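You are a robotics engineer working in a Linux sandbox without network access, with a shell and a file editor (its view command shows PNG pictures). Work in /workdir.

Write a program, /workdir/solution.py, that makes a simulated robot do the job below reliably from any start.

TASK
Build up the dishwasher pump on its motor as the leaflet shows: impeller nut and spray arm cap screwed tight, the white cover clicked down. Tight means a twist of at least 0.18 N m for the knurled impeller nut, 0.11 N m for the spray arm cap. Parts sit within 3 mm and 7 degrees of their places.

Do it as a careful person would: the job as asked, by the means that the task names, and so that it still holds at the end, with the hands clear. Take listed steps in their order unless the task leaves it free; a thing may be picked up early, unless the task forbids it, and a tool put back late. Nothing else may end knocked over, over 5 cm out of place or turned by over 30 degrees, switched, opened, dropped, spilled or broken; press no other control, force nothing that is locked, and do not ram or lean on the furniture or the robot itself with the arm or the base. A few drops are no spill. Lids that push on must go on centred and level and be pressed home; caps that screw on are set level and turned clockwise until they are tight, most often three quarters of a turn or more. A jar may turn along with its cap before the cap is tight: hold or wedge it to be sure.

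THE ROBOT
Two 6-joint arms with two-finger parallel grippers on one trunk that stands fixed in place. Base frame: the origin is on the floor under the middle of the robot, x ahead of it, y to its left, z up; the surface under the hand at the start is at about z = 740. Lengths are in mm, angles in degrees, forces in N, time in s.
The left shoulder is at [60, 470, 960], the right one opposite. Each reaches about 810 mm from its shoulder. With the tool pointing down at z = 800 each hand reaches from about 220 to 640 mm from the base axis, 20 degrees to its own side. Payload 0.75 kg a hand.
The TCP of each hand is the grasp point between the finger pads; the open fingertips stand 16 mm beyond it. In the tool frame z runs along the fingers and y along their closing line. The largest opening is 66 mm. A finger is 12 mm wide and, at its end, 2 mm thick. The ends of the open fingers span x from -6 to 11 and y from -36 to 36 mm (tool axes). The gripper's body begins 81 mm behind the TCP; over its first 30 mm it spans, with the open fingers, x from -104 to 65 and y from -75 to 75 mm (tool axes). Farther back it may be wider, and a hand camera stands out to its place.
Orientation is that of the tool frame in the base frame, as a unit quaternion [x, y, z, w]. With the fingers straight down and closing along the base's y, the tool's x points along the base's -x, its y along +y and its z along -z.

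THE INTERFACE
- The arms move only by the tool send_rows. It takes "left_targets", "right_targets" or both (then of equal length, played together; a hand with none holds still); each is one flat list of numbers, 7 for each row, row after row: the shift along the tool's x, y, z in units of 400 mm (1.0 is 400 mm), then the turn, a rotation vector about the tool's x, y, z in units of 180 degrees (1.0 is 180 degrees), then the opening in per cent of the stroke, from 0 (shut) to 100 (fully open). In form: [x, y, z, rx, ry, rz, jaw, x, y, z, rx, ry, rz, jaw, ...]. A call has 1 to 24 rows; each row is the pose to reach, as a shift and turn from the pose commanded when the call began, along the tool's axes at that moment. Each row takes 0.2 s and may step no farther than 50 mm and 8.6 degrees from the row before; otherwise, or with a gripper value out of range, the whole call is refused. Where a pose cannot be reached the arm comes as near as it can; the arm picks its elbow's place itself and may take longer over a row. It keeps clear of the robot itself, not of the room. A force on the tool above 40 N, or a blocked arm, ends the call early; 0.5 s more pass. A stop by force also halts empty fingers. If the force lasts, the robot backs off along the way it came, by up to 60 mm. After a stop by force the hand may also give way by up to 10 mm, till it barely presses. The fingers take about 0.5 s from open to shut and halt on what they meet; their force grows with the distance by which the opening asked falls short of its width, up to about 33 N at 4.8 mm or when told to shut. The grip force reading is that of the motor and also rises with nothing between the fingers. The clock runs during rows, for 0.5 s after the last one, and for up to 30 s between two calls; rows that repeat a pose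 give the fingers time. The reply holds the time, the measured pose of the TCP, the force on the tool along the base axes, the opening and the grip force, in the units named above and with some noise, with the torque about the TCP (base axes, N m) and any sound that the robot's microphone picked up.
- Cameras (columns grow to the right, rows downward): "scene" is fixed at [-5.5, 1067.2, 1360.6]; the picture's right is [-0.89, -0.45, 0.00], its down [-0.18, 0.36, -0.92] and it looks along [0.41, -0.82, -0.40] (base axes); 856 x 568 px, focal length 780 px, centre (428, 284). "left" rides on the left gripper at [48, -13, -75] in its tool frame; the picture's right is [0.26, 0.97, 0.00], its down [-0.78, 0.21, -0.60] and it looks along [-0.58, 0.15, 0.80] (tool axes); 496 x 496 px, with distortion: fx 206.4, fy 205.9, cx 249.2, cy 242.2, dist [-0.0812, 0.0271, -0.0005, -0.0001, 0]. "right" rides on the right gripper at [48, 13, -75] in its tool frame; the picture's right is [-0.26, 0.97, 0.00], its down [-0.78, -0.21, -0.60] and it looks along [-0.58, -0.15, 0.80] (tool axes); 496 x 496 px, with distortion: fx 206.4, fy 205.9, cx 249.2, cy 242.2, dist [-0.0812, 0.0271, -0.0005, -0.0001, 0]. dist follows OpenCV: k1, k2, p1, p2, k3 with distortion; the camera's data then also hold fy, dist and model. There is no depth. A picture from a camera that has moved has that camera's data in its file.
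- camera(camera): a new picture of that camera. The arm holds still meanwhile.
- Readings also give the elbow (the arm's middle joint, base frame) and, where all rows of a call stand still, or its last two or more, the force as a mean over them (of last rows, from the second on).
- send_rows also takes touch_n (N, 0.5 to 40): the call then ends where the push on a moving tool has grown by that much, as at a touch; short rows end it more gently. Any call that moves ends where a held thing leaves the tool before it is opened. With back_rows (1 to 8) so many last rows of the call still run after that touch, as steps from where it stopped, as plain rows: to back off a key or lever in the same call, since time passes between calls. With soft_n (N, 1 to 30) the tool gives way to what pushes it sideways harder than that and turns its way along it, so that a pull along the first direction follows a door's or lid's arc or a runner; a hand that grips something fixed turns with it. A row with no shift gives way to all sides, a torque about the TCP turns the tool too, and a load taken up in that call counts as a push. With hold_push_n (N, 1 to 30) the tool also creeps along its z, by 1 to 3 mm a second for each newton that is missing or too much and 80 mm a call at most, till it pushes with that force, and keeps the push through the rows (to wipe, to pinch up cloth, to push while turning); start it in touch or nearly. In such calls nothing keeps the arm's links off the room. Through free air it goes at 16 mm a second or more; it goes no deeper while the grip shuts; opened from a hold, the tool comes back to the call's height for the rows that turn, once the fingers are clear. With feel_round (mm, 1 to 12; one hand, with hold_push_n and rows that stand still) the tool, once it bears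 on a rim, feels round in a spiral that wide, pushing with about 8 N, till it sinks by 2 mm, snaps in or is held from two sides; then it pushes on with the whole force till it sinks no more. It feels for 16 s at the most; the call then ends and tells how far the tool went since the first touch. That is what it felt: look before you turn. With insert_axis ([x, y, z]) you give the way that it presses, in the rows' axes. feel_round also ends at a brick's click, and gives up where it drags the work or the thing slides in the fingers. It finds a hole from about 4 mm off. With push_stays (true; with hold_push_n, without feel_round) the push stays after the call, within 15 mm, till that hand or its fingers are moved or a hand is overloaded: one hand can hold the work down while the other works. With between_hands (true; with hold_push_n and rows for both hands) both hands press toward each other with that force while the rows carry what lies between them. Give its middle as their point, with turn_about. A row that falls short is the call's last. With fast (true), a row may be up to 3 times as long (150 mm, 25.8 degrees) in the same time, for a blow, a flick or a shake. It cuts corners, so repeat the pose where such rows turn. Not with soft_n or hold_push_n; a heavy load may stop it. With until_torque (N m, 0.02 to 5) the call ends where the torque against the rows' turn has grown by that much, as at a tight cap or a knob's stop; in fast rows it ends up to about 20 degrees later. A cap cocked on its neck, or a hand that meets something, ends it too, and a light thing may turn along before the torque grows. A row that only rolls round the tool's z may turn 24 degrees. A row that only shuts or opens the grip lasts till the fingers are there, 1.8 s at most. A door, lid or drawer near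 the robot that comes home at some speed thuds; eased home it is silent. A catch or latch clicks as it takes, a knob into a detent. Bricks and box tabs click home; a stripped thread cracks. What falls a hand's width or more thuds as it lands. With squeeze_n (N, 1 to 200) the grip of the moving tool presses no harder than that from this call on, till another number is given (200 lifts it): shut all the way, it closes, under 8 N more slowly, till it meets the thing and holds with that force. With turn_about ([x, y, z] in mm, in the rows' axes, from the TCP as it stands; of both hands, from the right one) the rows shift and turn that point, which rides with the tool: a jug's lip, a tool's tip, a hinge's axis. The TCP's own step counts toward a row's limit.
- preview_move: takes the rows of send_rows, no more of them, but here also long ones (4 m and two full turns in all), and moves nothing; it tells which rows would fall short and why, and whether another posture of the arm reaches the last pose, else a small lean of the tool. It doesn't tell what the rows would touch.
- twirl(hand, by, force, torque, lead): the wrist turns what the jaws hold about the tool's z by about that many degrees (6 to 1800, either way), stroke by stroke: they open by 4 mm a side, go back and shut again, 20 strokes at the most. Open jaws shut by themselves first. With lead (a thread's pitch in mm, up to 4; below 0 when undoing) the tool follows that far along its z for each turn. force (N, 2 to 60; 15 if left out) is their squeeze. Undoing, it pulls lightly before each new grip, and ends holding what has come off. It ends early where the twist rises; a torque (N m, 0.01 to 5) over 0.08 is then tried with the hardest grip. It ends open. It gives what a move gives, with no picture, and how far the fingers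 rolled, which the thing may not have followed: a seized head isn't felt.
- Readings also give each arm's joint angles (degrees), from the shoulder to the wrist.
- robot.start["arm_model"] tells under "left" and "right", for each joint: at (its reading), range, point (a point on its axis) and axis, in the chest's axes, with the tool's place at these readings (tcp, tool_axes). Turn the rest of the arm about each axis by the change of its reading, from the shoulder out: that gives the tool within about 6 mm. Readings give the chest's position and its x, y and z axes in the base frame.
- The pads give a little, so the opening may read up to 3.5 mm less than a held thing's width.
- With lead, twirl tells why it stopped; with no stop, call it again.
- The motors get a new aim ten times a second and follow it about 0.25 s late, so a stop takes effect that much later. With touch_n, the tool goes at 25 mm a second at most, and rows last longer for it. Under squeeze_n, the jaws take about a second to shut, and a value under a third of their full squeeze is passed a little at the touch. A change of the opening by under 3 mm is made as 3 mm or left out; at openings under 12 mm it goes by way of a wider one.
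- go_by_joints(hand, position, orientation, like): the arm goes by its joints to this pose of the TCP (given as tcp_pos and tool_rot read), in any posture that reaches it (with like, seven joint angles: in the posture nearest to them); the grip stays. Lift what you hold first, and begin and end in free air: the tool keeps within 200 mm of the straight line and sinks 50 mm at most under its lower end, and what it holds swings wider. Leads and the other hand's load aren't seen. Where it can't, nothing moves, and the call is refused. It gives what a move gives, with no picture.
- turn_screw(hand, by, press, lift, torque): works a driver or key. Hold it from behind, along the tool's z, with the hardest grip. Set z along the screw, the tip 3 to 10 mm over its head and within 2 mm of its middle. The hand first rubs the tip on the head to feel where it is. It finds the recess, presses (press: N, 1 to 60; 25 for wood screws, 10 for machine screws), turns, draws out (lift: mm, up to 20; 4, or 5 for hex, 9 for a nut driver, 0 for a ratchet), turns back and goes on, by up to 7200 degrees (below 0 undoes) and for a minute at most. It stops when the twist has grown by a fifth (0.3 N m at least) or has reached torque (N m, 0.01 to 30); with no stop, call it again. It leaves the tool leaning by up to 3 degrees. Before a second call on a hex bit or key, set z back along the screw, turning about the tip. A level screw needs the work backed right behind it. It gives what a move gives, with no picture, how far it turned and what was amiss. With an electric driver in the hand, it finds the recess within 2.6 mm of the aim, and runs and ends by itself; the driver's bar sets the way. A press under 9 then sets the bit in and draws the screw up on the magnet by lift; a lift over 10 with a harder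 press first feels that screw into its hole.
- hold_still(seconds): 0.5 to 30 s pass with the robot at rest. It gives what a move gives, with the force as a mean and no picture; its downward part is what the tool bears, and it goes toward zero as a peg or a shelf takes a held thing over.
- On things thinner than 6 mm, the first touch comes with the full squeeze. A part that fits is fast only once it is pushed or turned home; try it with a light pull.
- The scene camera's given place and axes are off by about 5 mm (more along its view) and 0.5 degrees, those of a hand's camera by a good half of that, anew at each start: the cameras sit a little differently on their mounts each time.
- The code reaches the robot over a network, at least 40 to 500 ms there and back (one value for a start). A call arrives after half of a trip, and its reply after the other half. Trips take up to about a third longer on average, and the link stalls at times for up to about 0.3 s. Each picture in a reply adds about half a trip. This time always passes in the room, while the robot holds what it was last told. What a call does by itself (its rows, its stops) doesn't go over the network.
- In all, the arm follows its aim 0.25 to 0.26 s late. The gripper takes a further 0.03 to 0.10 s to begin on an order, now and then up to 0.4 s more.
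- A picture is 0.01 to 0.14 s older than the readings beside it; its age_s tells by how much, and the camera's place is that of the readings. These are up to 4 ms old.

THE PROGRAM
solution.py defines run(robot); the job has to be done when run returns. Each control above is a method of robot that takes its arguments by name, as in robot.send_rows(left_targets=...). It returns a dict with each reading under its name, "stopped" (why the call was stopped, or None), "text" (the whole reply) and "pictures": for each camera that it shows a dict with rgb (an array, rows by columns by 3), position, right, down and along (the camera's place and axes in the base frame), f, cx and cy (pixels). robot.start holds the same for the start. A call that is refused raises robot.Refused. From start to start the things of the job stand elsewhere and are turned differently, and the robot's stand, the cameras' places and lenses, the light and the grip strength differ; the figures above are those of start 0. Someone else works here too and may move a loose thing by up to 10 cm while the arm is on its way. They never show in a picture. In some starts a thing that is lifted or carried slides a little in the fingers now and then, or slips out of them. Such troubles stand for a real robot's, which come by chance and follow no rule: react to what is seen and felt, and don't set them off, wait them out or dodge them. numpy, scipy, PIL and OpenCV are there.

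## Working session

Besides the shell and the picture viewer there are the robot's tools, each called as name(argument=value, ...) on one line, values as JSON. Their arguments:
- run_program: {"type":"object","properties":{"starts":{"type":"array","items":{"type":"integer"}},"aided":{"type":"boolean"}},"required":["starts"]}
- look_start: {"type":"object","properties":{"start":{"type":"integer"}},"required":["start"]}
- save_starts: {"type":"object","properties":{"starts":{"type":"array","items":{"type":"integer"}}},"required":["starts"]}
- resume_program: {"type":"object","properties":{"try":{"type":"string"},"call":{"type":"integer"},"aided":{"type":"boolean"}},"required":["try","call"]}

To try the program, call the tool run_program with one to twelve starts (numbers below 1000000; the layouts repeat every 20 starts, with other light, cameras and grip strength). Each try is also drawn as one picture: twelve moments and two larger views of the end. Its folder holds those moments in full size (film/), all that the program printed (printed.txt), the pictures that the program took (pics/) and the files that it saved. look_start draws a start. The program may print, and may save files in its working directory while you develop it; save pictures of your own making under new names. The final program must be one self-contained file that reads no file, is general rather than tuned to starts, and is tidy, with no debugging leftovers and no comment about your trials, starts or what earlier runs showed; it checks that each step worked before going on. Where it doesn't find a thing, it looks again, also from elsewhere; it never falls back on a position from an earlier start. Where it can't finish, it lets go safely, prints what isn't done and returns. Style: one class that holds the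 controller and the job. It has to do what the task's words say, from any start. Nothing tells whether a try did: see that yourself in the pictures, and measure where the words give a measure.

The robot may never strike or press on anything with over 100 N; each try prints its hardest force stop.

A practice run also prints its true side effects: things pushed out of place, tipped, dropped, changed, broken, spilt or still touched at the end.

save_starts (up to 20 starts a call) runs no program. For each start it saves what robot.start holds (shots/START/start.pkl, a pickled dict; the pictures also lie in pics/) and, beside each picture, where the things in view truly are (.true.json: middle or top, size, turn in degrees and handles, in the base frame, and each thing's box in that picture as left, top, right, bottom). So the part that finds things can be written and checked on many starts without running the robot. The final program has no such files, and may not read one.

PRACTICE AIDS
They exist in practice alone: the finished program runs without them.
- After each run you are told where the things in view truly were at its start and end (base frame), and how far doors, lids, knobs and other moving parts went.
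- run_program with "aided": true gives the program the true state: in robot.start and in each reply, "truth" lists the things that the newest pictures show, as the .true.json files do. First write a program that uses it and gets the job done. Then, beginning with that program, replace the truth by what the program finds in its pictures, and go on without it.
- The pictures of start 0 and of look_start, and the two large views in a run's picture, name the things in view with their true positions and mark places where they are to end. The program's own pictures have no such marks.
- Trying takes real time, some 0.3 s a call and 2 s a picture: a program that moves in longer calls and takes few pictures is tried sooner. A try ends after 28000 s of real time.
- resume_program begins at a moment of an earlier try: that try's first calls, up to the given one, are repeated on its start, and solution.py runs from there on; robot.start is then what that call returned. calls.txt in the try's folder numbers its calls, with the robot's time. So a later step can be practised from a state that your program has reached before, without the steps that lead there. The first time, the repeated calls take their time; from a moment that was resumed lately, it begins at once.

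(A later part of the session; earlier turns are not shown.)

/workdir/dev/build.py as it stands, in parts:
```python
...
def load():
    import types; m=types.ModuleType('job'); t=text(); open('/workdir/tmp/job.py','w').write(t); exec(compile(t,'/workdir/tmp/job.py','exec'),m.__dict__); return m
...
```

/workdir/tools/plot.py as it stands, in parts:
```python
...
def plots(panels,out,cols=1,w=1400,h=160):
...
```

```bash
cd /workdir && cat src/c_vision.py
```

```text
    # ------------------------------------------------------------------ pictures

    def view_of(self, hand, picture):
        """Prepares a hand camera's picture; its camera data are the arm's newest reading."""
        arm = self.arms[hand]
        place, axes = self.lens_reading(picture)
        axes = axes @ arm.given_mount[1].T
        place = place - axes @ arm.given_mount[0]
        arm.joints = self.joints(hand, place, axes)
        image = cv2.GaussianBlur(picture['rgb'].astype(np.float32), (0, 0), .7)
        view = Record(hand=hand, joints=arm.joints, image=image, field=edge_field(image),
                      gap=self.reply[hand + '_finger_gap'],
                      matrix=np.array([[picture['f'], 0, picture['cx']],
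                                       [0, picture.get('fy', picture['f']), picture['cy']], [0, 0, 1]]),
                      dist=np.array(picture.get('dist', np.zeros(5)), float))
        view.clear = self.clear_of_fingers(view)
        return view

    def lens(self, view, state=None):
        place, axes = self.tool(view.hand, view.joints, state)
        offset, frame = self.arms[view.hand].mount
        return place + axes @ offset, axes @ frame

    @staticmethod
    def project(view, points):
        """Pixels of points given in the camera's frame."""
        k1, k2, p1, p2, _ = view.dist
        depth = np.maximum(points[..., 2], .3 * np.hypot(points[..., 0], points[..., 1]) + 1e-6)
        x, y = points[..., 0] / depth, points[..., 1] / depth
        square = x * x + y * y
        gain = 1 + k1 * square + k2 * square ** 2
        bent = np.stack([x * gain + 2 * p1 * x * y + p2 * (square + 2 * x * x),
                         y * gain + 2 * p2 * x * y + p1 * (square + 2 * y * y)], -1)
        return bent * view.matrix.diagonal()[:2] + view.matrix[:2, 2]

    def trace(self, view, points, tangents):
        """Pixels of edge points, their normals, and how far they move along these
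        per mm of shift and degree of turn about the camera's axes."""
        pixels = self.project(view, points)
        slope = np.stack([self.project(view, points + step) - pixels for step in np.eye(3) * .01], -1) * 100
        along = unit(np.einsum('nij,nj->ni', slope, tangents))
        normals = np.c_[-along[:, 1], along[:, 0]]
        pull = np.einsum('ni,nij->nj', normals, slope)
        return pixels, normals, np.c_[pull, np.radians(np.cross(points, pull))]

    def clear_of_fingers(self, view):
        """Mask of the pixels that the gripper leaves free."""
        offset, frame = self.arms[view.hand].mount
        mask = np.ones(view.image.shape[:2], np.uint8)
        share = np.linspace(0, 1, 12)[:, None, None, None]
        for side, hull in itertools.product((-1, 1), FINGER_HULLS):
            corners = ((np.array(hull) + [0, view.gap / 2, 0]) * [1, side, 1] - offset) @ frame
            points = (corners[:, None] * share + corners * (1 - share)).reshape(-1, 3)
            points = points[points[:, 2] > .45 * np.hypot(points[:, 0], points[:, 1])]
            if len(points) > 2:
                outline = cv2.convexHull(self.project(view, points).round().astype(np.int32))
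                cv2.fillConvexPoly(mask, outline, 0)
        mask[int(.87 * len(mask)):] = 0
        return cv2.erode(mask, np.ones((7, 7), np.uint8), borderValue=0)

    @staticmethod
    def find_edges(view, pixels, normals, window, falling=False):
        """Distance along each normal to the nearest clear edge, and a weight for it."""
        steps = np.arange(-window - 1, window + 1.1, .5)
        line = pixels[:, None] + steps[:, None] * normals[:, None]
        across = np.c_[-normals[:, 1], normals[:, 0]][:, None]
        profile = sum(sample(view.image, line + k * across, cv2.INTER_CUBIC) for k in (-1, 0, 1)) / 3
        change = profile[:, 2:] - profile[:, :-2]
        strength = -change.mean(2) if falling else np.sqrt((change ** 2).mean(2))
        before, here, after = strength[:, :-2], strength[:, 1:-1], strength[:, 2:]
        steps = steps[2:-2]
        peaks = np.where((here >= before) & (here > after) & (here > 1.5), here, 0)
        best = np.argmax(np.sqrt(peaks) * np.exp(-(steps / window) ** 2), 1)
        before, here, after, peak = (a[np.arange(len(best)), best] for a in (before, here, after, peaks))
        offset = steps[best] + .25 * np.clip((before - after) / (before - 2 * here + after - 1e-6), -1, 1)
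        return offset, np.minimum(peak / 8, 1) / (1 + (offset / (.35 * window)) ** 2)

    def calibrate_mount(self, views):
        """Finds how a camera sits on its hand from the outlines of the open fingers."""
        arm = self.arms[views[0].hand]
        offset, frame = arm.given_mount

        def outline(view, offset, frame):
            points, tangents = [], []
            for side, (start, end, count) in itertools.product((-1, 1), FINGER_EDGES):
                line = (np.linspace(start, end, count) + [0, view.gap / 2, 0]) * [1, side, 1]
                points.append(line)
                tangents.append(np.gradient(line, axis=0) * side)
            return (np.vstack(points) - offset) @ frame, np.vstack(tangents) @ frame

        shifts = np.array(list(itertools.product(*(np.arange(-n, n + .1, .8) for n in (10, 8, 14)))))
        contrast = 0
        for view in views[-2:]:
            points, tangents = outline(view, offset, frame)
            normals = self.trace(view, points, tangents)[1]
            pixels = self.project(view, points + shifts[:, None])
            grey = np.log(view.image.mean(2) + 30)
            step = sample(grey, pixels - 2 * normals) - sample(grey, pixels + 2 * normals)
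            contrast = contrast + np.clip(step, -.2, .6).mean(1)
        error = np.r_[shifts[contrast.argmax()], 0, 0, 0]
        prior = np.diag(1 / np.square([3, 3, 3, .3, .3, .3]))
        for window in (4, 3, 2, 1.5, 1.5, None):
            axes = frame @ turn(-error[3:])
            arm.mount = (offset - axes @ error[:3], axes)
            if window:
                info, pull = prior.copy(), -prior @ error
                for view in views:
                    pixels, normals, slope = self.trace(view, *outline(view, *arm.mount))
                    miss, weight = self.find_edges(view, pixels, normals, window, falling=True)
                    info += 3 * slope.T @ (slope * weight[:, None])
                    pull += 3 * slope.T @ (miss * weight)
                error = error + np.linalg.solve(info, pull)
        for view in views:
            view.clear = self.clear_of_fingers(view)

    # ------------------------------------------------------------------ measuring

    def outline(self, view, name, pose, others=()):
        """The edge points of a thing at this pose that the camera should see, in the thing's frame."""
        shape = SHAPES[name]
        lens_place, lens_axes = self.lens(view)
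        place, axes = pose
        eye = (lens_place - place) @ axes
        points, tangents = [], []
        for radius, height in shape.circles:
            size = abs(radius) * view.matrix[0, 0] / np.linalg.norm(eye - height * UP)
            ring = circle(abs(radius), height, int(np.clip(2.5 * size, 16, 140)))
            points.append(ring)
            tangents.append(np.cross(UP, ring) / radius)
        aside = np.hypot(*eye[:2])
        for (radius, bottom, top), side in itertools.product(shape.walls, (-1, 1)):
            count = int(.4 * (top - bottom) * view.matrix[0, 0] * aside / np.sum((eye - top * UP) ** 2))
            if aside > 1.2 * radius and count:
                angle = np.arctan2(eye[1], eye[0]) + side * np.arccos(radius / aside)
                heights = bottom + (top - bottom) * (np.arange(count) + .5) / count
                points.append(radius * np.array([np.cos(angle), np.sin(angle), 0]) + heights[:, None] * UP)
                tangents.append(np.tile(side * UP, (count, 1)))
        points, tangents = np.vstack(points), np.vstack(tangents)
        facing = ~blocked(points, eye, shape.tubes, .25)
        points, tangents = points[facing], tangents[facing]
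        world = place + points @ axes.T
        seen = sample(view.clear, self.project(view, (world - lens_place) @ lens_axes)[None],
                      cv2.INTER_NEAREST)[0] > 0
        for other in others:
            if other != name and seen.any():
                origin, frame = self.pose(other)
                seen &= ~blocked((world - origin) @ frame, (lens_place - origin) @ frame,
                                 SHAPES[other].tubes, .2)
        return Record(points=points[seen], tangents=tangents[seen], share=seen.mean())

    def draw(self, view, outline, pose):
        lens_place, lens_axes = self.lens(view)
        frame = lens_axes.T @ pose[1]
        return self.trace(view, outline.points @ frame.T + (pose[0] - lens_place) @ lens_axes,
                          outline.tangents @ frame.T)

    @staticmethod
    def match(view, pixels, normals, radius):
        """The shift of an outline that best fits the picture's edges, and how well (0 to 1)."""
        steps = np.arange(-radius, radius + .1, .5 if radius < 8 else 1)
        shifts = np.array([s for s in itertools.product(steps, steps) if np.hypot(*s) <= radius])
        fit = (sample(view.field, pixels + shifts[:, None]) * doubled(normals)).sum(2).mean(1)
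        best = np.argmax(fit - .05 * (shifts ** 2).sum(1) / max(radius, 1) ** 2)
        return shifts[best], fit[best]

    def sensitivity(self, view, name):
        """How a thing shifts and turns in the camera's frame with each entry of the state."""
        def relative(state):
            (lens_place, lens_axes), (place, axes) = self.lens(view, state), self.pose(name, state)
            return (place - lens_place) @ lens_axes, lens_axes.T @ axes

        support = self.support[name]
        keys = {name} if support == view.hand else {name, view.hand, support} - {'table'}
        place, axes = relative(self.state)
        slope = np.zeros((6, len(self.state)))
        for index in np.concatenate([self.slot[key] for key in keys]):
            state = self.state.copy()
            state[index] += .01
            moved, turned = relative(state)
            spin = turned @ axes.T
            spin = (spin - spin.T)[[2, 0, 1], [1, 2, 0]] / 2
            slope[:, index] = 100 * np.r_[moved - place - np.cross(spin, place), np.degrees(spin)]
        return slope

    def measure(self, view, names=None, search=24):
        """Corrects the belief by a picture.  Gives the fit of each thing that should be in view."""
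        arm = self.arms[view.hand]
        if arm.last_view is not view:
            moved = 99 if arm.last_view is None else np.abs(view.joints - arm.last_view.joints).max()
            keep = .9 * np.exp(-moved / 25)
            play = self.slot[view.hand][11:]
            self.state[play] *= keep
            self.cov[play, :] *= keep
            self.cov[:, play] *= keep
            self.cov[play, play] += (1 - keep ** 2) * ARM_SPREAD[11:] ** 2
            arm.last_view = view
        fits, used = {}, {}
        for name in self.support if names is None else names:
            pose = self.pose(name)
            if np.linalg.norm(pose[0] - self.lens(view)[0]) > 480:
                continue
            outline = self.outline(view, name, pose, self.support)
            if len(outline.points) < 16 or outline.share < .25:
                continue
            pixels, normals, slope = self.draw(view, outline, pose)
            outline.slope = self.sensitivity(view, name)
            slope = slope @ outline.slope
            doubt = np.sqrt(2 * ((slope @ self.cov) * slope).sum(1).mean())
            shift, fits[name] = self.match(view, pixels, normals, int(np.clip(2.5 * doubt + 1, 2, search)))
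            if fits[name] > SEEN:
                outline.miss = normals @ shift
                used[name] = outline
        start, prior = self.state.copy(), np.linalg.inv(self.cov)
        info = prior
        for window in (None, 3, 2, 1.5, 1.5) if used else ():
            info, pull = prior.copy(), prior @ (start - self.state)
            for name, outline in used.items():
                pixels, normals, slope = self.draw(view, outline, self.pose(name))
                if window:
                    miss, weight = self.find_edges(view, pixels, normals, window)
                else:
                    miss, weight = outline.miss, np.full(len(pixels), .3)
                weight = weight * min(1, 40 / len(weight)) / .4 ** 2
                # Blur makes a thing look a little larger or smaller; that swelling is solved away.
                slope = np.c_[slope, np.ones(len(slope)), miss]
                sums = slope.T @ (slope * weight[:, None])
                sums -= np.outer(sums[6], sums[6]) / (sums[6, 6] + 1 / .25 ** 2)
                info += outline.slope.T @ sums[:6, :6] @ outline.slope
                pull += outline.slope.T @ sums[:6, 7]
            self.state = self.state + np.linalg.solve(info, pull)
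        self.cov = np.linalg.inv(info)
        for name, outline in used.items():
            fits[name] = self.match(view, *self.draw(view, outline, self.pose(name))[:2], 0)[1]
        return fits

    # ------------------------------------------------------------------ finding

    def colour_fits(self, view, name, place):
        """Whether a thing standing here would have its colour in the picture."""
        shape = SHAPES[name]
        lens_place, lens_axes = self.lens(view)
        colours = []
        for ring in (shape.face, (1.3 * radius_of(name) + 8, 0)):
            pixels = self.project(view, (place + circle(*ring, 32) - lens_place) @ lens_axes)[None]
            free = sample(view.clear, pixels, cv2.INTER_NEAREST) > 0
            if not free.any():
                return False
            colours.append(np.median(sample(view.image, pixels)[free], 0) + 1)
        (red, green, blue), light = colours[0], colours[0].sum() / colours[1].sum()
        grey = colours[0].max() < 1.28 * colours[0].min()
        return {'black': grey and light < .78,
                'pale': grey and light > .95,
                'green': green > 1.1 * max(red, blue),
                'blue': blue > 1.45 * red and blue > 1.2 * green,
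                'yellow': blue < .8 * green and .95 * green < red < 1.33 * green and light > .8,
                'red': red > 1.33 * max(green, blue)}[shape.colour]

    def candidates(self, view, name, low, high):
        """Places within a rectangle of the table where the picture shows circles like the thing's."""
        shape, cell = SHAPES[name], 1.25
        lens_place, lens_axes = self.lens(view)
        rim = radius_of(name) + 5
        corner = np.array(low) - rim
        size = tuple(((np.array(high) + rim - corner) / cell).astype(int))
        ground = TABLE if name == 'motor' else TRAY
        votes = 0
        for height in {height for _, height in shape.circles}:
            plane = lens_axes.T @ np.c_[[cell, 0, 0], [0, cell, 0], np.r_[corner, ground + height] - lens_place]
            maps = cv2.initUndistortRectifyMap(view.matrix, view.dist, np.linalg.inv(plane), np.eye(3),
                                               size, cv2.CV_32FC1)
            field = edge_field(cv2.remap(view.image, *maps, cv2.INTER_LINEAR))
            field *= cv2.remap(view.clear, *maps, cv2.INTER_NEAREST)[..., None]
            for radius in (abs(r) / cell for r, z in shape.circles if z == height):
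                half = int(radius) + 2
                grid = np.dstack(np.meshgrid(*[np.arange(-half, half + 1.)] * 2))
                band = np.exp(-(np.linalg.norm(grid, axis=2) - radius) ** 2)
                kernel = doubled(unit(grid)) * (band / band.sum() * np.sqrt(radius))[..., None]
                votes = votes + sum(cv2.filter2D(field[..., k], -1, kernel[..., k]) for k in (0, 1))
        peaks = np.argwhere((votes == cv2.dilate(votes, np.ones((9, 9), np.uint8))) & (votes > 0))
        peaks = peaks[np.argsort(-votes[tuple(peaks.T)])]
        places = [np.r_[corner + cell * peak[::-1], ground] for peak in peaks[:40]]
        return [p for p in places if (p[:2] > low).all() and (p[:2] < high).all()]

    def find(self, name, views, low, high):
        """Searches the pictures for a thing that stands free of the known ones, and measures it."""
        others = [other for other in self.support if other != name]
        sightings = []
        for view in views:
            for place in self.candidates(view, name, low, high)[:15]:
                pose = (place, np.eye(3))
                if any(np.linalg.norm((self.foot(other) - place)[:2]) < .8 * (radius_of(other) + radius_of(name))
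                       for other in others if self.support[other] == 'table'):
                    continue
                outline = self.outline(view, name, pose, others)
                if len(outline.points) >= 12 and outline.share > .5 and self.colour_fits(view, name, place):
                    fit = self.match(view, *self.draw(view, outline, pose)[:2], 2)[1]
                    if fit > SEEN:
                        sightings.append(Record(view=view, place=place, score=(fit - SEEN) * outline.share))
        for sighting in sightings:
            near = [s for s in sightings if np.linalg.norm(s.place - sighting.place) < 30]
            sighting.backing = 2 * sighting.score + sum(
                max([s.score for s in near if s.view is view], default=0) for view in views)
        best = max(sightings, key=lambda sighting: sighting.backing, default=None)
        if best is None or best.score < .15:
            return False
        self.lay(name, best.place, 40)
        self.measure(best.view, [name], search=3)
        for view in views:
            if view is not best.view:
                self.measure(view, [name])
        return True

    def blade_heading(self, view):
        """The direction in which the spray arm lies."""
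        lens_place, lens_axes = self.lens(view)
        points = np.vstack([BLADE_EDGE * [x, y, 1] for x in (-1, 1) for y in (-1, 1)])

        def fit(heading):
            axes = turn([0, 0, heading])
            pixels, normals, _ = self.trace(
                view, (self.foot('spray arm') + points @ axes.T - lens_place) @ lens_axes,
                np.tile(axes[:, 0] @ lens_axes, (len(points), 1)))
            free = sample(view.clear, pixels[None], cv2.INTER_NEAREST)[0] > 0
            return free.sum() * self.match(view, pixels[free], normals[free], 1)[1] if free.any() else 0

        ahead = bearing(view.hand, self.foot('spray arm'))
        return max(ahead + np.arange(-90, 90), key=fit)
```

```bash
cd /workdir && cat src/d_motion.py src/e_job.py
```

```text
    # ------------------------------------------------------------------ moving

    def call(self, control, **arguments):
        """Runs one control of the robot and takes in its readings.  Gives the reason for a stop."""
        self.reply = getattr(self.robot, control)(**arguments)
        self.sounds += ' '.join(line for line in self.reply['text'].splitlines() if 'heard' in line)
        for hand, arm in self.arms.items():
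            arm.joints = self.joints(hand, *self.reading(hand))
        return self.reply['stopped']

    def relax(self, hand):
        """Commands the pose that the arm has got to, so that it presses on nothing."""
        place, axes = self.reading(hand)
        self.arms[hand].aim = self.joints(hand, place, axes)
        try:
            self.call('go_by_joints', hand=hand, position=place.tolist(), like=self.reply[hand + '_joint angles'],
                      orientation=Rotation.from_matrix(axes).as_quat().tolist())
        except self.robot.Refused:
            pass

    def play(self, hand, aims, **options):
        """Sends a series of joint angles as rows.  Gives the reason for a stop."""
        arm = self.arms[hand]
        for first in range(0, len(aims), 24):
            origin, frame, _ = self.chain(hand, arm.aim)
            rows = []
            for aim in aims[first:first + 24]:
                place, axes, _ = self.chain(hand, aim)
                rows += [*((place - origin) @ frame / 400), *(turn_of(frame.T @ axes) / 180), arm.jaw]
            stopped = self.call('send_rows', **{hand + '_targets': [float(x) for x in rows]}, **options)
            arm.aim = aim
            if stopped or 'hold_push_n' in options:
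                self.relax(hand)
            if stopped:
                return stopped
        return None

    def move(self, hand, *poses, step=25):
        """Takes the tool along straight lines through the poses, leading each joint by its friction."""
        arm = self.arms[hand]
        if np.abs(arm.aim - arm.joints).max() > 7:
            self.relax(hand)
        joints, aims, lead = arm.joints, [arm.aim], arm.aim - arm.joints
        start, frame = self.tool(hand)
        for place, axes in poses:
            swing = turn_of(frame.T @ axes)
            count = int(max(np.linalg.norm(place - start) / step, np.linalg.norm(swing) / 6)) + 1
            for share in np.arange(1, count + 1) / count:
                change = self.solve(self.tool, hand, start + share * (place - start),
                                    frame @ turn(share * swing), joints, calm=.06) - joints
                needed = np.where(change > 0, np.maximum(lead, LEAD[0]), np.minimum(lead, LEAD[1]))
                lead = lead + np.minimum(np.abs(change) / .06, 1) * (needed - lead)
                joints = joints + change
                (before, was, _), (after, now, _) = (self.chain(hand, a) for a in (aims[-1], joints + lead))
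                rows = int(max(np.linalg.norm(after - before) / 44, np.linalg.norm(turn_of(was.T @ now)) / 7.8))
                aims += list(np.linspace(aims[-1], joints + lead, rows + 2)[1:])
            start, frame = place, axes
        stopped = self.play(hand, aims[1:] + aims[-1:])
        if stopped:
            raise Trouble(stopped)

    def settle(self, hand, place, axes, slack=.7, step=10):
        """Moves to a pose and takes out what the joints fall short by."""
        for _ in range(4):
            self.move(hand, (place, axes), step=step)
            miss = self.tool(hand)[0] - place
            if np.hypot(*miss[:2]) < slack and abs(miss[2]) < 1.5 * slack:
                break

    def set_jaws(self, hand, gap, **options):
        arm = self.arms[hand]
        arm.jaw = float(np.clip(100 * gap / STROKE, 0, 100))
        self.play(hand, [arm.aim] * 2, **options)

    def gap(self, hand):
        return self.reply[hand + '_finger_gap']

    def held(self, hand):
        return next((name for name, support in self.support.items() if support == hand), None)

    def safe_height(self, hand):
        """Height at which the tool, with what it holds, passes over everything."""
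        held = self.held(hand)
        hang = max(18, self.tool(hand)[0][2] - self.foot(held)[2] if held else 0)
        tops = [self.foot(name)[2] + top_of(name) for name in self.support if name != held]
        return max(tops + [TABLE + top_of('motor')]) + hang + 24

    def travel(self, hand, place, axes, gap=None):
        """Goes up, across and down to a pose."""
        def above(place, axes):
            place = np.r_[place[:2], max(place[2], self.safe_height(hand))]
            while stretch(hand, place, axes) > REACH + 6:
                place[:2] += 2 * unit(SHOULDER[hand][:2] - place[:2])
            return place, axes

        start, frame = self.tool(hand)
        if np.hypot(*(place - start)[:2]) < 15:
            way = []
        else:
            way = [above(start, frame)] * 2 + [above(place, axes)]
        if gap is not None:
            self.move(hand, above(start, frame))
            self.arms[hand].jaw, way = min(100., 100 * gap / STROKE), way[2:]
        self.move(hand, *way, (place, axes), step=25 if self.held(hand) else 35)

    def station(self, hand, x, y, z, lean):
        place = np.array([x, y * SIDE[hand], z], float)
        self.travel(hand, place, pointing(bearing(hand, place), lean), None if self.held(hand) else STROKE)

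    def take_turn(self, hand):
        """Parks the other hand, if it is not parked yet."""
        other = HANDS[hand == 'left']
        if np.linalg.norm(self.tool(other)[0] - np.multiply(PARK[:3], [1, SIDE[other], 1])) > 60:
            self.station(other, *PARK)

    # ------------------------------------------------------------------ looking

    def picture(self, hand):
        return self.view_of(hand, self.robot.camera(camera=hand)['pictures'][hand])

    def look(self, hand, **slack):
        """Measures all in view.  The things named may have shifted by so much, and must be seen."""
        view = self.picture(hand)
        return view, self.check(view, slack)

    def check(self, view, slack):
        """Whether a picture shows these things, each within so many mm of its believed place."""
        for name, spread in slack.items():
            free = self.support[name] != 'table'
            self.loosen(name, spread * np.array([1, 1, free, 1.5 * free, 1.5 * free]))
        fits = self.measure(view)
        return all(fits.get(name, 0) > SEEN for name in slack)

    def region(self, name):
        """The corners of the part of the table on which a thing can be."""
        if name == 'motor':
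            return (230, -230), (730, 230)
        return ((200, -180), (780, 560)) if PARTS[name].hand == 'left' else ((200, -600), (780, 180))

    def survey(self):
        """Looks over the table with both hands and finds the motor and the parts."""
        for hand in HANDS:
            self.relax(hand)
        for hand in reversed(HANDS):
            views = []
            for station in SURVEY:
                self.station(hand, *station)
                views.append(self.picture(hand))
            self.station(hand, *PARK)
            self.calibrate_mount(views)
            names = [name for name in PARTS if PARTS[name].hand == hand] + ['motor'] * ('motor' not in self.support)
            for name in sorted(names, key=lambda n: (SHAPES[n].colour in ('pale', 'black'), -radius_of(n))):
                self.find(name, views, *self.region(name))
            for view in views:
                self.measure(view)
        self.spots = {name: self.foot(name) for name in self.support if name in PARTS}

    def search(self, hand, name):
        """Finds a thing that is not where it was, looking from more and more places."""
        near = self.foot(name) if name in self.support else self.spots.get(name)
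        self.support.pop(name, None)
        stack = {other: self.support.pop(other) for other in list(self.support) if self.support[other] == name}
        stations = list(SURVEY + SEARCH)
        if near is not None:
            x, y = near[0], near[1] * SIDE[hand]
            stations.sort(key=lambda station: np.hypot(station[0] - x, station[1] - y))
            place = np.r_[near[:2], 990]
            stations.insert(0, (x, y, 990, least_lean(hand, place)))
        views = []
        try:
            for station in stations:
                self.station(hand, *station)
                views.append(self.picture(hand))
                self.measure(views[-1])
                if self.find(name, views[-3:], *self.region(name)):
                    return
            raise Trouble(f'the {name} is nowhere to be seen')
        finally:
            if name in self.support:
                self.support.update(stack)

    # ------------------------------------------------------------------ gripping

    @staticmethod
    def grip_pose(foot, tip_height, heading, lean, aside=0):
        """Tool pose with an upright thing between the pads, and the fingertips this high over its foot."""
        axes = pointing(heading, lean)
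        rise = tip_height + 3.8 * np.cos(np.radians(lean)) + 5 * np.sin(np.radians(lean))
        return foot + rise * UP - axes @ [3, aside, 13], axes

    def close_on(self, hand, name, tip_height, width, heading, lean, squeeze, aside=0):
        """Comes down over a thing, keeping an eye on it, and shuts the fingers."""
        def pose(above):
            return self.grip_pose(self.foot(name), tip_height + above, heading, lean, aside)

        clear = top_of(name) - tip_height
        watched = 'motor' if self.support[name] == 'motor' else name
        self.travel(hand, *pose(clear + 45), gap=STROKE)
        if not self.check(self.picture(hand), {watched: 4}):
            raise Trouble(f'the {watched} is not where it was', watched)
        self.arms[hand].jaw = min(100., 100 * (width + 20) / STROKE)
        self.move(hand, pose(clear + 8), step=15)
        if not self.check(self.picture(hand), {watched: 1}):
            raise Trouble(f'the {watched} is not where it was', watched)
        self.move(hand, pose(5), step=10)
        self.settle(hand, *pose(0), step=3)
        self.set_jaws(hand, 0, squeeze_n=squeeze)
        if not max(width - 5, 1.2) < self.gap(hand) < width + 2.5:
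            raise Trouble(f'the fingers did not close on the {name}', watched)

    def pick(self, name):
        part, hand = PARTS[name], PARTS[name].hand
        foot, aside = self.foot(name), 0
        heading = bearing(hand, foot)
        if name == 'filter':
            aside = SHAPES[name].face[0]
        if name == 'spray arm':
            place = foot + 150 * UP
            self.travel(hand, place, pointing(heading, least_lean(hand, place)), gap=STROKE)
            view = self.picture(hand)
            if not self.check(view, {name: 4}):
                raise Trouble(f'the {name} is not where it was', name)
            heading = self.blade_heading(view)
        over_motor = np.r_[self.foot('motor')[:2], self.stack_top() + part.grip + 28]
        lean = max(least_lean(hand, over_motor), least_lean(hand, foot + (part.grip + 50) * UP, heading))
        self.spots[name] = foot
        self.close_on(hand, name, part.grip, part.width, heading, lean, 20, aside)
        origin, frame = self.tool(hand)
        offset = (self.foot(name) - origin) @ frame
        offset[1] = aside
        self.spots[name] = self.foot(name)
        self.support[name], self.attitude[name] = hand, frame.T
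        self.forget(name, [*(frame @ offset), 0, 0], [1, 1, 1, 1, 1])
        self.move(hand, (origin + 35 * UP, frame), step=10)
        self.watch_held(name, 1)

    def watch_held(self, name, slack, motor_slack=None):
        """Measures how a part sits in the fingers and, if asked, where it is to go."""
        hand = self.support[name]
        if self.gap(hand) < max(PARTS[name].width - 6, 1):
            raise Trouble(f'the {name} slipped out', name)
        view = self.picture(hand)
        self.loosen(name, slack * np.array([1, 1, 1, 1.5, 1.5]))
        if motor_slack:
            self.loosen('motor', motor_slack * np.array([1, 1, 0, 0, 0]))
        fits = self.measure(view)
        if fits.get(name, 0) < SEEN and not self.check(view, {name: 5}):
            raise Trouble(f'the {name} sits askew in the fingers', name)
        if motor_slack and max(fits.get(other, 0) for other in ('motor', PARTS[name].onto)) < SEEN:
            raise Trouble('the motor is not where it was', 'motor')

    def carrying_pose(self, name, foot, heading):
        """Tool pose at which a held part stands upright with its foot at this place."""
        hand = self.support[name]
        (origin, frame), (place, axes) = self.tool(hand), self.pose(name)
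        axis = axes[:, 2] @ frame
        ahead = unit(np.cross([0, 1, 0], axis))
        upright = turn([0, 0, heading]) @ np.array([ahead, np.cross(axis, ahead), axis])
        return foot - upright @ ((place - origin) @ frame), upright

    def let_go(self, hand, spread=10):
        """Opens the fingers a little and lifts them clear."""
        self.relax(hand)
        self.set_jaws(hand, self.gap(hand) + spread + 3)
        place, axes = self.tool(hand)
        top = np.r_[place[:2], max(place[2] + 15, self.stack_top() + 35)]
        self.move(hand, (place + 10 * UP, axes), step=5)
        self.move(hand, (top, axes), step=20)

    # ------------------------------------------------------------------ the motor

    def stack_top(self):
        return max(self.foot(name)[2] + top_of(name) for name in self.support
                   if 'motor' in (name, self.support[name]))

    def best_stand(self):
        """Where between the trays both hands get at the motor best, one of them upright."""
        here = self.foot('motor')
        spots = np.array(list(self.spots.values()))

        def cost(place):
            leans = [least_lean(hand, place + 205 * UP) for hand in HANDS]
            way = np.linalg.norm(place - here)
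            return max(max(leans), 8) + 10 * min(leans) + (way > 0) * (5 + .03 * way)

        front = min(np.sort(spots[:, 0])[1] - 20, here[0])
        places = [np.array([x, here[1] + y, TABLE]) for x in np.arange(front, here[0], 10) for y in range(-24, 25, 8)]
        return min([here] + [p for p in places if np.linalg.norm(spots - p, axis=1).min() > 130], key=cost)

    def bring_motor(self):
        """Slides the motor, held by its shaft, to where the hands can work on it."""
        goal = self.best_stand()
        for _ in range(8):
            here = self.foot('motor')
            way = goal - here
            if np.linalg.norm(way) < 8:
                return
            hand = min(HANDS, key=lambda h: np.linalg.norm(here + way / 2 - SHOULDER[h]))
            self.take_turn(hand)
            height = max([64] + [PARTS[n].seat + top_of(n) + 3 for n in PARTS if self.support.get(n) == 'motor'])
            self.close_on(hand, 'motor', height, 10, bearing(hand, here), least_lean(hand, here + 130 * UP), 200)
            way = way / np.ceil(np.linalg.norm(way) / 80)
            place, axes = self.tool(hand)
            self.move(hand, (place + way * (1 + 6 / np.linalg.norm(way)), axes), step=6)
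            self.lay('motor', here + self.tool(hand)[0] - place, 5)
            self.let_go(hand, 20)
        raise Trouble('the motor does not come along', 'motor')

    # ------------------------------------------------------------------ fitting

    def lower(self, name, height, step):
        """Moves a held part over its place, with its foot this high.  Gives what it then misses by."""
        hand, onto = self.support[name], PARTS[name].onto

        def goal():
            return np.r_[self.foot(onto)[:2], TABLE + height]

        pose = self.carrying_pose(name, goal(), bearing(hand, goal()))
        if stretch(hand, *pose) > REACH + 12:
            raise Trouble(f'the {name} cannot be brought over the motor like this', name)
        if height > PARTS[name].mouth:
            self.settle(hand, *pose, slack=.5, step=step)
        else:
            self.move(hand, pose, step=step)
        self.watch_held(name, .5, .3)
        return self.foot(name) - goal()

    def insert(self, name):
        """Carries the held part to the motor and down over the shaft or tower."""
        part, hand = PARTS[name], PARTS[name].hand
        goal = np.r_[self.foot(part.onto)[:2], self.stack_top() + 20]
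        self.travel(hand, *self.carrying_pose(name, goal, bearing(hand, goal)))
        self.watch_held(name, 2.5, 4)
        if TABLE + part.mouth < self.stack_top() - 10:
            self.lower(name, self.stack_top() - TABLE + 5, 10)
        for _ in range(4):
            for _ in range(4):
                if np.hypot(*self.lower(name, part.mouth + 4, 8)[:2]) < .7:
                    break
            heights = sorted({max(part.mouth - depth, part.let_go) for depth in (3, 9, 20, 99)}, reverse=True)
            if all(self.lower(name, height, 2.5 if height > part.mouth - 10 else 6)[2] < 2.5 for height in heights):
                return
        raise Trouble(f'the {name} does not go on', name)

    def set_on_motor(self, name, height):
        self.support[name] = 'motor'
        self.forget(name, [0, 0, height, 0, 0], [.5, .5, .5, .3, .3])

    def check_seat(self, hand, name, height):
        """Makes sure that a part sits this high on the motor."""
        self.set_on_motor(name, height)
        self.set_jaws(hand, STROKE)
        if not self.check(self.picture(hand), {'motor': 1.5, name: 1.5}):
            raise Trouble(f'the {name} is not on its seat', name)
        miss = self.foot(name) - self.foot('motor') - height * UP
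        if np.linalg.norm(miss) > 3:
            raise Trouble(f'the {name} is not on its seat', name)

    def click_down(self, name):
        """Presses the held cover home."""
        hand = self.support[name]
        self.sounds = ''
        place, axes = self.tool(hand)
        for _ in range(9):
            self.move(hand, (np.r_[place[:2], self.tool(hand)[0][2] - 3], axes), step=1.5)
            if 'snap' in self.sounds:
                return
            if self.reply[hand + '_contact_force'][2] > 33:
                break
        raise Trouble(f'the {name} does not click', name)

    def screw(self, name):
        """Turns a part that rests on its thread, stroke by stroke, till it is tight."""
        part = PARTS[name]
        hand = min(HANDS, key=lambda h: np.linalg.norm(self.foot('motor') - SHOULDER[h]))
        arm, stops = self.arms[hand], 0
        self.take_turn(hand)
        heading = bearing(hand, self.foot('motor'))

        def pose(above):
            foot = np.r_[self.foot(part.onto)[:2], self.foot(name)[2]]
            return foot + (part.grip + 17 + above) * UP, pointing(heading + 140, 0)

        self.travel(hand, pose(40)[0], pointing(heading, 0), gap=part.width + 18)
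        self.check(self.picture(hand), {'motor': 3, name: 1})
        for _ in range(20):
            self.roll(hand, -140 - arm.joints[5])
            self.move(hand, pose(14), step=10)
            if not self.check(self.picture(hand), {'motor': 1, name: 1}):
                raise Trouble(f'the {name} is not on its thread', name)
            self.settle(hand, *pose(0), step=5)
            self.set_jaws(hand, 0, squeeze_n=200 if stops else 25)
            if abs(self.gap(hand) - part.width + 1) > 4:
                raise Trouble(f'the fingers did not close on the {name}', name)
            start = arm.joints[5]
            stopped = self.roll(hand, 290, 8 if stops else 20, hold_push_n=3, until_torque=TWIST[name])
            turned = arm.joints[5] - start
            self.set_jaws(hand, part.width + 18)
            self.move(hand, (self.tool(hand)[0] + 8 * UP, self.tool(hand)[1]), step=5)
            stops = stops + 1 if stopped and 'torque' in stopped else 0
            if stops > 1 and turned < 40:
                self.let_go(hand)
                self.roll(hand, -arm.joints[5])
                return self.check_seat(hand, name, part.seat)
        raise Trouble(f'the {name} does not get tight', name)

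    def roll(self, hand, angle, pace=22, **options):
        """Rolls the tool about its own axis, clockwise from above.  Gives the reason for a stop."""
        arm = self.arms[hand]
        steps = np.linspace(0, angle, int(abs(angle) / pace) + 2)[1:]
        for first in range(0, len(steps), 24):
            done = steps[first - 1] if first else 0
            rows = [float(x) for step in steps[first:first + 24] for x in (0, 0, 0, 0, 0, (step - done) / 180, arm.jaw)]
            stopped = self.call('send_rows', **{hand + '_targets': rows}, **options)
            if stopped:
                break
        arm.aim = arm.aim + angle * np.eye(6)[5]
        if stopped or options:
            self.relax(hand)
        return stopped

    def fit(self, name):
        part, hand = PARTS[name], PARTS[name].hand
        self.take_turn(hand)
        self.pick(name)
        self.insert(name)
        if name == 'cover':
            self.click_down(name)
        height = part.let_go if name in TWIST else part.seat
        self.set_on_motor(name, height)
        self.let_go(hand)
        self.check_seat(hand, name, height)
        if name in TWIST:
            self.screw(name)

    def run(self):
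        self.survey()
        self.bring_motor()
        for name in PARTS:
            self.fit(name)
        for hand in HANDS:
            self.station(hand, *PARK)


def run(robot):
    PumpBuilder(robot).run()
```

```bash
cd /workdir && cat solution.py && cat tools/plot.py && cat dev/harness.py && cat dev/common.py dev/show.py dev/build.py && ls runs/019_start28 && cat runs/019_start28/printed.txt | tail -20
```

```text
import sys; sys.path.insert(0,'/workdir/dev')
import harness; from harness import J,np,pickle
def job(b):
    out=[]
    for h in J.HANDS: b.relax(h)
    b.station('right',*J.PARK); h='left'; arm=b.arms[h]
    def go(p,R,tag,n=1):
        q=b.solve(b.chain,h,p,R,arm.aim); b.play(h,[q]*n); out.append((tag,b.reply['clock'],q,arm.joints.copy(),p,R,b.reading(h),b.reply[h+'_contact_force']))
    for lean in(0,15):
        p=np.array([375,10,940.]); R=J.pointing(J.bearing(h,p),lean); rad=R[:,1][[1,0,2]]*[1,-1,0]; tan=R[:,1]
        b.move(h,(p+20*J.UP,R)); b.move(h,(p,R)); p,R,_=b.chain(h,arm.aim)
        for i in range(25): go(p,R,f'still{lean}')
        for i in range(20): p=p-2*J.UP; go(p,R,f'down{lean}',2)
        for s in(1,-1,1):
            for i in range(8): p=p+s*.7*rad; go(p,R,f'rad{lean}',2)
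        for s in(1,-1,1):
            for i in range(8): p=p+s*1.*tan; go(p,R,f'tan{lean}',2)
        for i in range(14): p=p+3*J.UP; go(p,R,f'up{lean}',2)
        for i in range(14): p=p-3*J.UP; go(p,R,f'dn{lean}',2)
    pickle.dump(out,open('servo.pkl','wb'))
def run(robot): harness.run(robot,job)
import numpy as np
from PIL import Image,ImageDraw
COL=[(220,0,0),(0,150,0),(0,0,230),(200,140,0),(170,0,170),(0,160,160),(0,0,0),(120,120,120)]
def plots(panels,out,cols=1,w=1400,h=160):
    "panels: list of (title,[ (x,y) or y ...])"
    W=Image.new('RGB',(w*cols,h*((len(panels)+cols-1)//cols)),'white'); d=ImageDraw.Draw(W)
    for k,(t,S) in enumerate(panels):
        S=[(np.asarray(s[0],float),np.asarray(s[1],float)) if isinstance(s,tuple) else (np.arange(len(s)),np.asarray(s,float)) for s in S]
        X=np.concatenate([s[0] for s in S]);Y=np.concatenate([s[1] for s in S]); x0,x1,y0,y1=X.min(),X.max()+1e-9,Y.min(),Y.max()+1e-9
        ox,oy=w*(k%cols),h*(k//cols); d.rectangle((ox+40,oy+12,ox+w-5,oy+h-14),outline=(180,180,180)); d.text((ox+45,oy),t,fill=0)
        f=lambda x,y:(ox+40+(x-x0)/(x1-x0)*(w-45),oy+h-14-(y-y0)/(y1-y0)*(h-26))
        for y in np.linspace(y0,y1,5): d.text((ox+1,f(x0,y)[1]-5),f'{y:.2f}',fill=0); d.line([f(x0,y),f(x1,y)],fill=(230,230,230))
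        for x in np.linspace(x0,x1,5): d.text((f(x,y0)[0]-15,oy+h-13),f'{x:.1f}',fill=0)
        for i,(x,y) in enumerate(S):
            P=[f(a,b) for a,b in zip(x,y)]; d.line(P,fill=COL[i%8])
            for a,b in P: d.ellipse((a-1.5,b-1.5,a+1.5,b+1.5),fill=COL[i%8])
    W.save(out)
"practice harness: logs, compares with the truth where there is one"
import sys, pickle, traceback, time; sys.path[:0]=['/workdir/dev']
import numpy as np, build
from build import TN
from rec import Rec
np.set_printoptions(precision=1,suppress=True,linewidth=200)
J=build.load()
class B(J.PumpBuilder):
    out=None
    def say(s,*a): print(f"[{len(s.robot.log)-1}]",*a,file=s.out,flush=True)
    def truth(s,name):
        T=[t for t in (s.robot.log[-1][2].get('truth') or []) if t['name']==TN[name]]
        if not T: return None
        return min(T,key=lambda t:np.linalg.norm(np.r_[t['centre'][:2],t['foot_top_z'][0]]-s.foot(name)))
    def show(s,name):
        if name not in s.support: return name+' lost'
        p,R=s.pose(name); m=s.foot('motor') if 'motor' in s.support else np.zeros(3); t=s.truth(name); tm=s.truth('motor') if 'motor' in s.support else None
        if name=='motor': m=np.zeros(3); tm=dict(centre=[0,0])
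        o=f"{name[:7]} {np.r_[(p-m)[:2],p[2]-740]} t{np.degrees(np.arccos(R[2,2])):.1f}"
        if t and tm: o+=f" (true {t['centre'][0]-tm['centre'][0]:.0f} {t['centre'][1]-tm['centre'][1]:.0f} {t['foot_top_z'][0]-740:.0f} t{t['tilt']} y{t['yaw']:.0f})"
        return o
    def measure(s,view,names=None,**k):
        f=super().measure(view,names,**k); s.fits=f; s.last_view=view
        if not hasattr(view,'call'): view.call=len(s.robot.log)-1
        if names is None and s.cur:
            s.say('  look',s.show(s.cur),'|',s.show('motor') if s.cur!='motor' else '',' '.join(f'{n[:3]}{v:.2f}'.replace('0.','.') for n,v in f.items() if n==s.cur or 'motor' in(n,s.support[n])),'gap',s.gap(view.hand),'F',s.reply[view.hand+'_contact_force'])
            s.snaps[view.call]=(s.state.copy(),dict(s.support),dict(s.attitude),view.hand,view.joints,view.gap,s.cur)
        return f
    def call(s,control,**k):
        r=super().call(control,**k); h=[l for l in s.reply['text'].splitlines() if 'heard' in l or 'short' in l or 'reach' in l]
        if r or h: s.say('  STOP',(r or '')[:110],h)
        s.states[len(s.robot.log)-1]=s.dump()
        return r
    def dump(s):
        d={k:v for k,v in s.__dict__.items() if k not in('robot','reply','out','snaps','states','last_view','arms')}
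        d['arms']={h:{k:(None if k=='last_view' else v) for k,v in vars(a).items()} for h,a in s.arms.items()}
        return pickle.dumps(d)
    def restore(s,run,call):
        d=pickle.loads(pickle.load(open(f'/workdir/runs/{run}/dbg.pkl','rb'))['states'][call]); d['arms']={h:J.Record(**a) for h,a in d['arms'].items()}; s.__dict__.update(d)
def traced(name):
    def f(s,*a,**k):
        s.say(name,*[x if not isinstance(x,float) else round(x,1) for x in a if isinstance(x,(str,int,float))],f"t={s.reply['clock']:.0f}")
        if name in('pick','screw'): s.cur=a[0]
        if name=='bring_motor': s.cur='motor'
        try: r=getattr(J.PumpBuilder,name)(s,*a,**k)
        except J.Trouble as e:
            if not hasattr(e,'said'): e.said=1; s.say('TROUBLE',e); print(len(s.robot.log)-1,'TROUBLE',e.args[0][:100])
            raise
        if name=='roll': s.say('   q6',s.arms[a[0]].joints[5].round(),s.reply[a[0]+'_wrist_torque'],s.reply[a[0]+'_contact_force'],s.tool(a[0])[0]-s.foot('motor'),s.show(s.cur))
        if name=='best_stand': s.say(s.foot('motor'),'->',r)
        return r
    setattr(B,name,f)
for n in 'survey search close_on pick let_go best_stand bring_motor insert lower check_seat click_down screw roll put_back recover'.split():
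    if hasattr(J.PumpBuilder,n): traced(n)
def make(robot):
    r=Rec(robot)
    if 'right' not in (r.start.get('pictures') or {}) or 'left' not in r.start['pictures']:
        P={h:robot.camera(camera=h)['pictures'][h] for h in J.HANDS}; r.start=dict(r.start,pictures=P)
    b=B(r); b.out=open('trace.txt','w'); b.cur=None; b.snaps={}; b.states={}; return b
def finish(b):
    b.robot.save(); pickle.dump(dict(snaps=b.snaps,states=b.states,mounts={h:a.mount for h,a in b.arms.items()}),open('dbg.pkl','wb')); print('calls',len(b.robot.log),'clock',b.reply['clock'],'cpu',round(time.process_time()))
def run(robot,job=None):
    b=make(robot)
    try: (job or B.run)(b)
    except J.Trouble: pass
    except Exception: print(traceback.format_exc()[-900:])
    finally: finish(b)
import sys; sys.path[:0]=['/workdir/dev','/workdir/tools']
from build import *; from logv import *; import time, types, cv2
J=load(); np.set_printoptions(precision=2,suppress=True,linewidth=170)
def survey(s):
    P=rec(f'017_start{s}'); S=pickle.load(open(f'/workdir/runs/017_start{s}/rec.pkl','rb'))[0][2]
    b=J.PumpBuilder(types.SimpleNamespace(start=S)); V=[]; T={}
    for p in P:
        b.reply=p['last']; V.append(b.view_of(p['hand'],p))
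        for t in p['truth'] or []: T[(t['name'],tuple(t['centre']))]=t
    for h in J.HANDS: b.calibrate_mount([v for v in V if v.hand==h][:3])
    G={n:[np.r_[t['centre'][:2],t['foot_top_z'][0],t['yaw']] for t in T.values() if t['name']==TN[n]] for n in TN}
    return b,V,G
def overlay(b,v,names,scale=2,poses=None):
    im=cv2.resize(np.clip(v.image,0,255).astype(np.uint8),None,fx=scale,fy=scale,interpolation=cv2.INTER_CUBIC)
    for n in names:
        pose=b.pose(n) if poses is None else poses[n]; o=b.outline(v,n,pose,b.support)
        if len(o.points):
            for u in b.draw(v,o,pose)[0]: cv2.circle(im,tuple((((u+.5)*scale-.5)*16).astype(int)),12,(255,0,255),-1,cv2.LINE_AA,4)
    return im
def crop(b,v,n,size=300,marks=True,pose=None,pad=1.15):
    pose=pose or b.pose(n); o=b.outline(v,n,pose,b.support)
    if len(o.points)<3: return np.zeros((size,size,3),np.uint8)
    uv=b.draw(v,o,pose)[0]; lo=uv.min(0);hi=uv.max(0);c=(lo+hi)/2;s=max(hi-lo)/2*pad+5; k=size/(2*s); org=c-s
    M=np.array([[1/k,0,org[0]-.5+.5/k],[0,1/k,org[1]-.5+.5/k]])
    im=cv2.warpAffine(np.clip(v.image,0,255).astype(np.uint8),M,(size,size),flags=cv2.INTER_CUBIC|cv2.WARP_INVERSE_MAP)
    if J.SHAPES[n].colour=='black': im=((im/255.)**.6*255).astype(np.uint8)
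    if marks:
        for u in uv: cv2.circle(im,tuple((((u-org+.5)*k-.5)*16).astype(int)),14,(255,0,255),-1,cv2.LINE_AA,4)
    return im[::-1,::-1]
class Run:
    def __init__(s,run):
        s.L=pickle.load(open(f'/workdir/runs/{run}/rec.pkl','rb')); s.D=pickle.load(open(f'/workdir/runs/{run}/dbg.pkl','rb'))
        s.b=J.PumpBuilder(types.SimpleNamespace(start=s.L[0][2]))
        for h in J.HANDS: s.b.arms[h].mount=s.D['mounts'][h]
    def view(s,call,after=True):
        b=s.b; k=max(c for c in s.D['states'] if c<call); d=pickle.loads(s.D['states'][k]); d['arms']={h:J.Record(**a) for h,a in d['arms'].items()}; b.__dict__.update(d); b.reply=s.L[k][2]
        h=s.L[call][1]['camera']
        if after and call in s.D['snaps']: st,b.support,b.attitude,_,_,_,s.cur=s.D['snaps'][call]; b.state=st.copy()
        return b.view_of(h,s.L[call][2]['pictures'][h])
    def truth(s,call,n): return [t for t in s.L[call][2].get('truth') or [] if t['name']==TN[n]]
from common import *
R=Run(sys.argv[1]); ims=[]; lab=[]; raw='raw' in sys.argv
for c in [int(a) for a in sys.argv[2:] if a.isdigit()]:
    v=R.view(c); b=R.b; names=[n for n in b.support if np.linalg.norm(b.foot(n)-b.lens(v)[0])<300]
    im=overlay(b,v,[] if raw else names,2)[:860]; im=((im/255.)**.75*255).astype(np.uint8)
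    ims.append(cv2.resize(im[::-1,::-1],None,fx=.66,fy=.66,interpolation=cv2.INTER_AREA)); lab.append(c)
sheet(ims,min(3,len(ims)),'/workdir/tmp/s.png',lab)
import glob
def text(): return ''.join(open(f).read() for f in sorted(glob.glob('/workdir/src/*.py')))
def load():
    import types; m=types.ModuleType('job'); t=text(); open('/workdir/tmp/job.py','w').write(t); exec(compile(t,'/workdir/tmp/job.py','exec'),m.__dict__); return m
TN={'motor':'dishwasher pump motor','seal':'shaft seal','green impeller':'green drain impeller','plate':'pump plate','washer':'brass washer','blue impeller':'blue wash impeller','nut':'knurled impeller nut','filter':'mesh filter','cover':'pump cover','lower ring':'red bearing ring','upper ring':'red bearing ring','spray arm':'spray arm','cap':'spray arm cap'}
calls.txt
dbg.pkl
film
film.png
pics
printed.txt
rec.pkl
servo.pkl
solution.py
trace.txt
calls 251 clock 246.1 cpu 1
```

```bash
cd /workdir && export OMP_NUM_THREADS=1 && cat > dev/servo3.py <<'E'
from common import *
from plot import plots
O=pickle.load(open('/workdir/runs/019_start28/servo.pkl','rb'))
for L in('0','15'):
    S=[o for o in O if o[0].lstrip('abcdefghijklmnopqrstuvwxyz')==L]
    A=np.array([o[2] for o in S]);Q=np.array([o[3] for o in S]);P=np.array([o[4] for o in S]);X=np.array([o[6][0] for o in S]); R=S[0][5]; rad=R[:,1][[1,0,2]]*[1,-1,0]; tan=R[:,1]
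    pan=[(f'q{j+1} aim(red) got(green)',[A[:,j],Q[:,j]]) for j in(0,1,2,3,4)]
    pan+=[('rad',[(P-P[0])@rad,(X-P[0])@rad]),('tan',[(P-P[0])@tan,(X-P[0])@tan]),('z',[P[:,2],X[:,2]])]
    pan2=[(f'lead q{j+1}',[A[:,j]-Q[:,j]]) for j in(0,1,2,3,4)]+[('rad err',[(X-P)@rad]),('tan err',[(X-P)@tan]),('z err',[(X-P)[:,2]])]
    plots([x for p in zip(pan,pan2) for x in p],f'/workdir/tmp/servo{L}.png',2,750,150)
E
python dev/servo3.py
```

```text
(no output)
```

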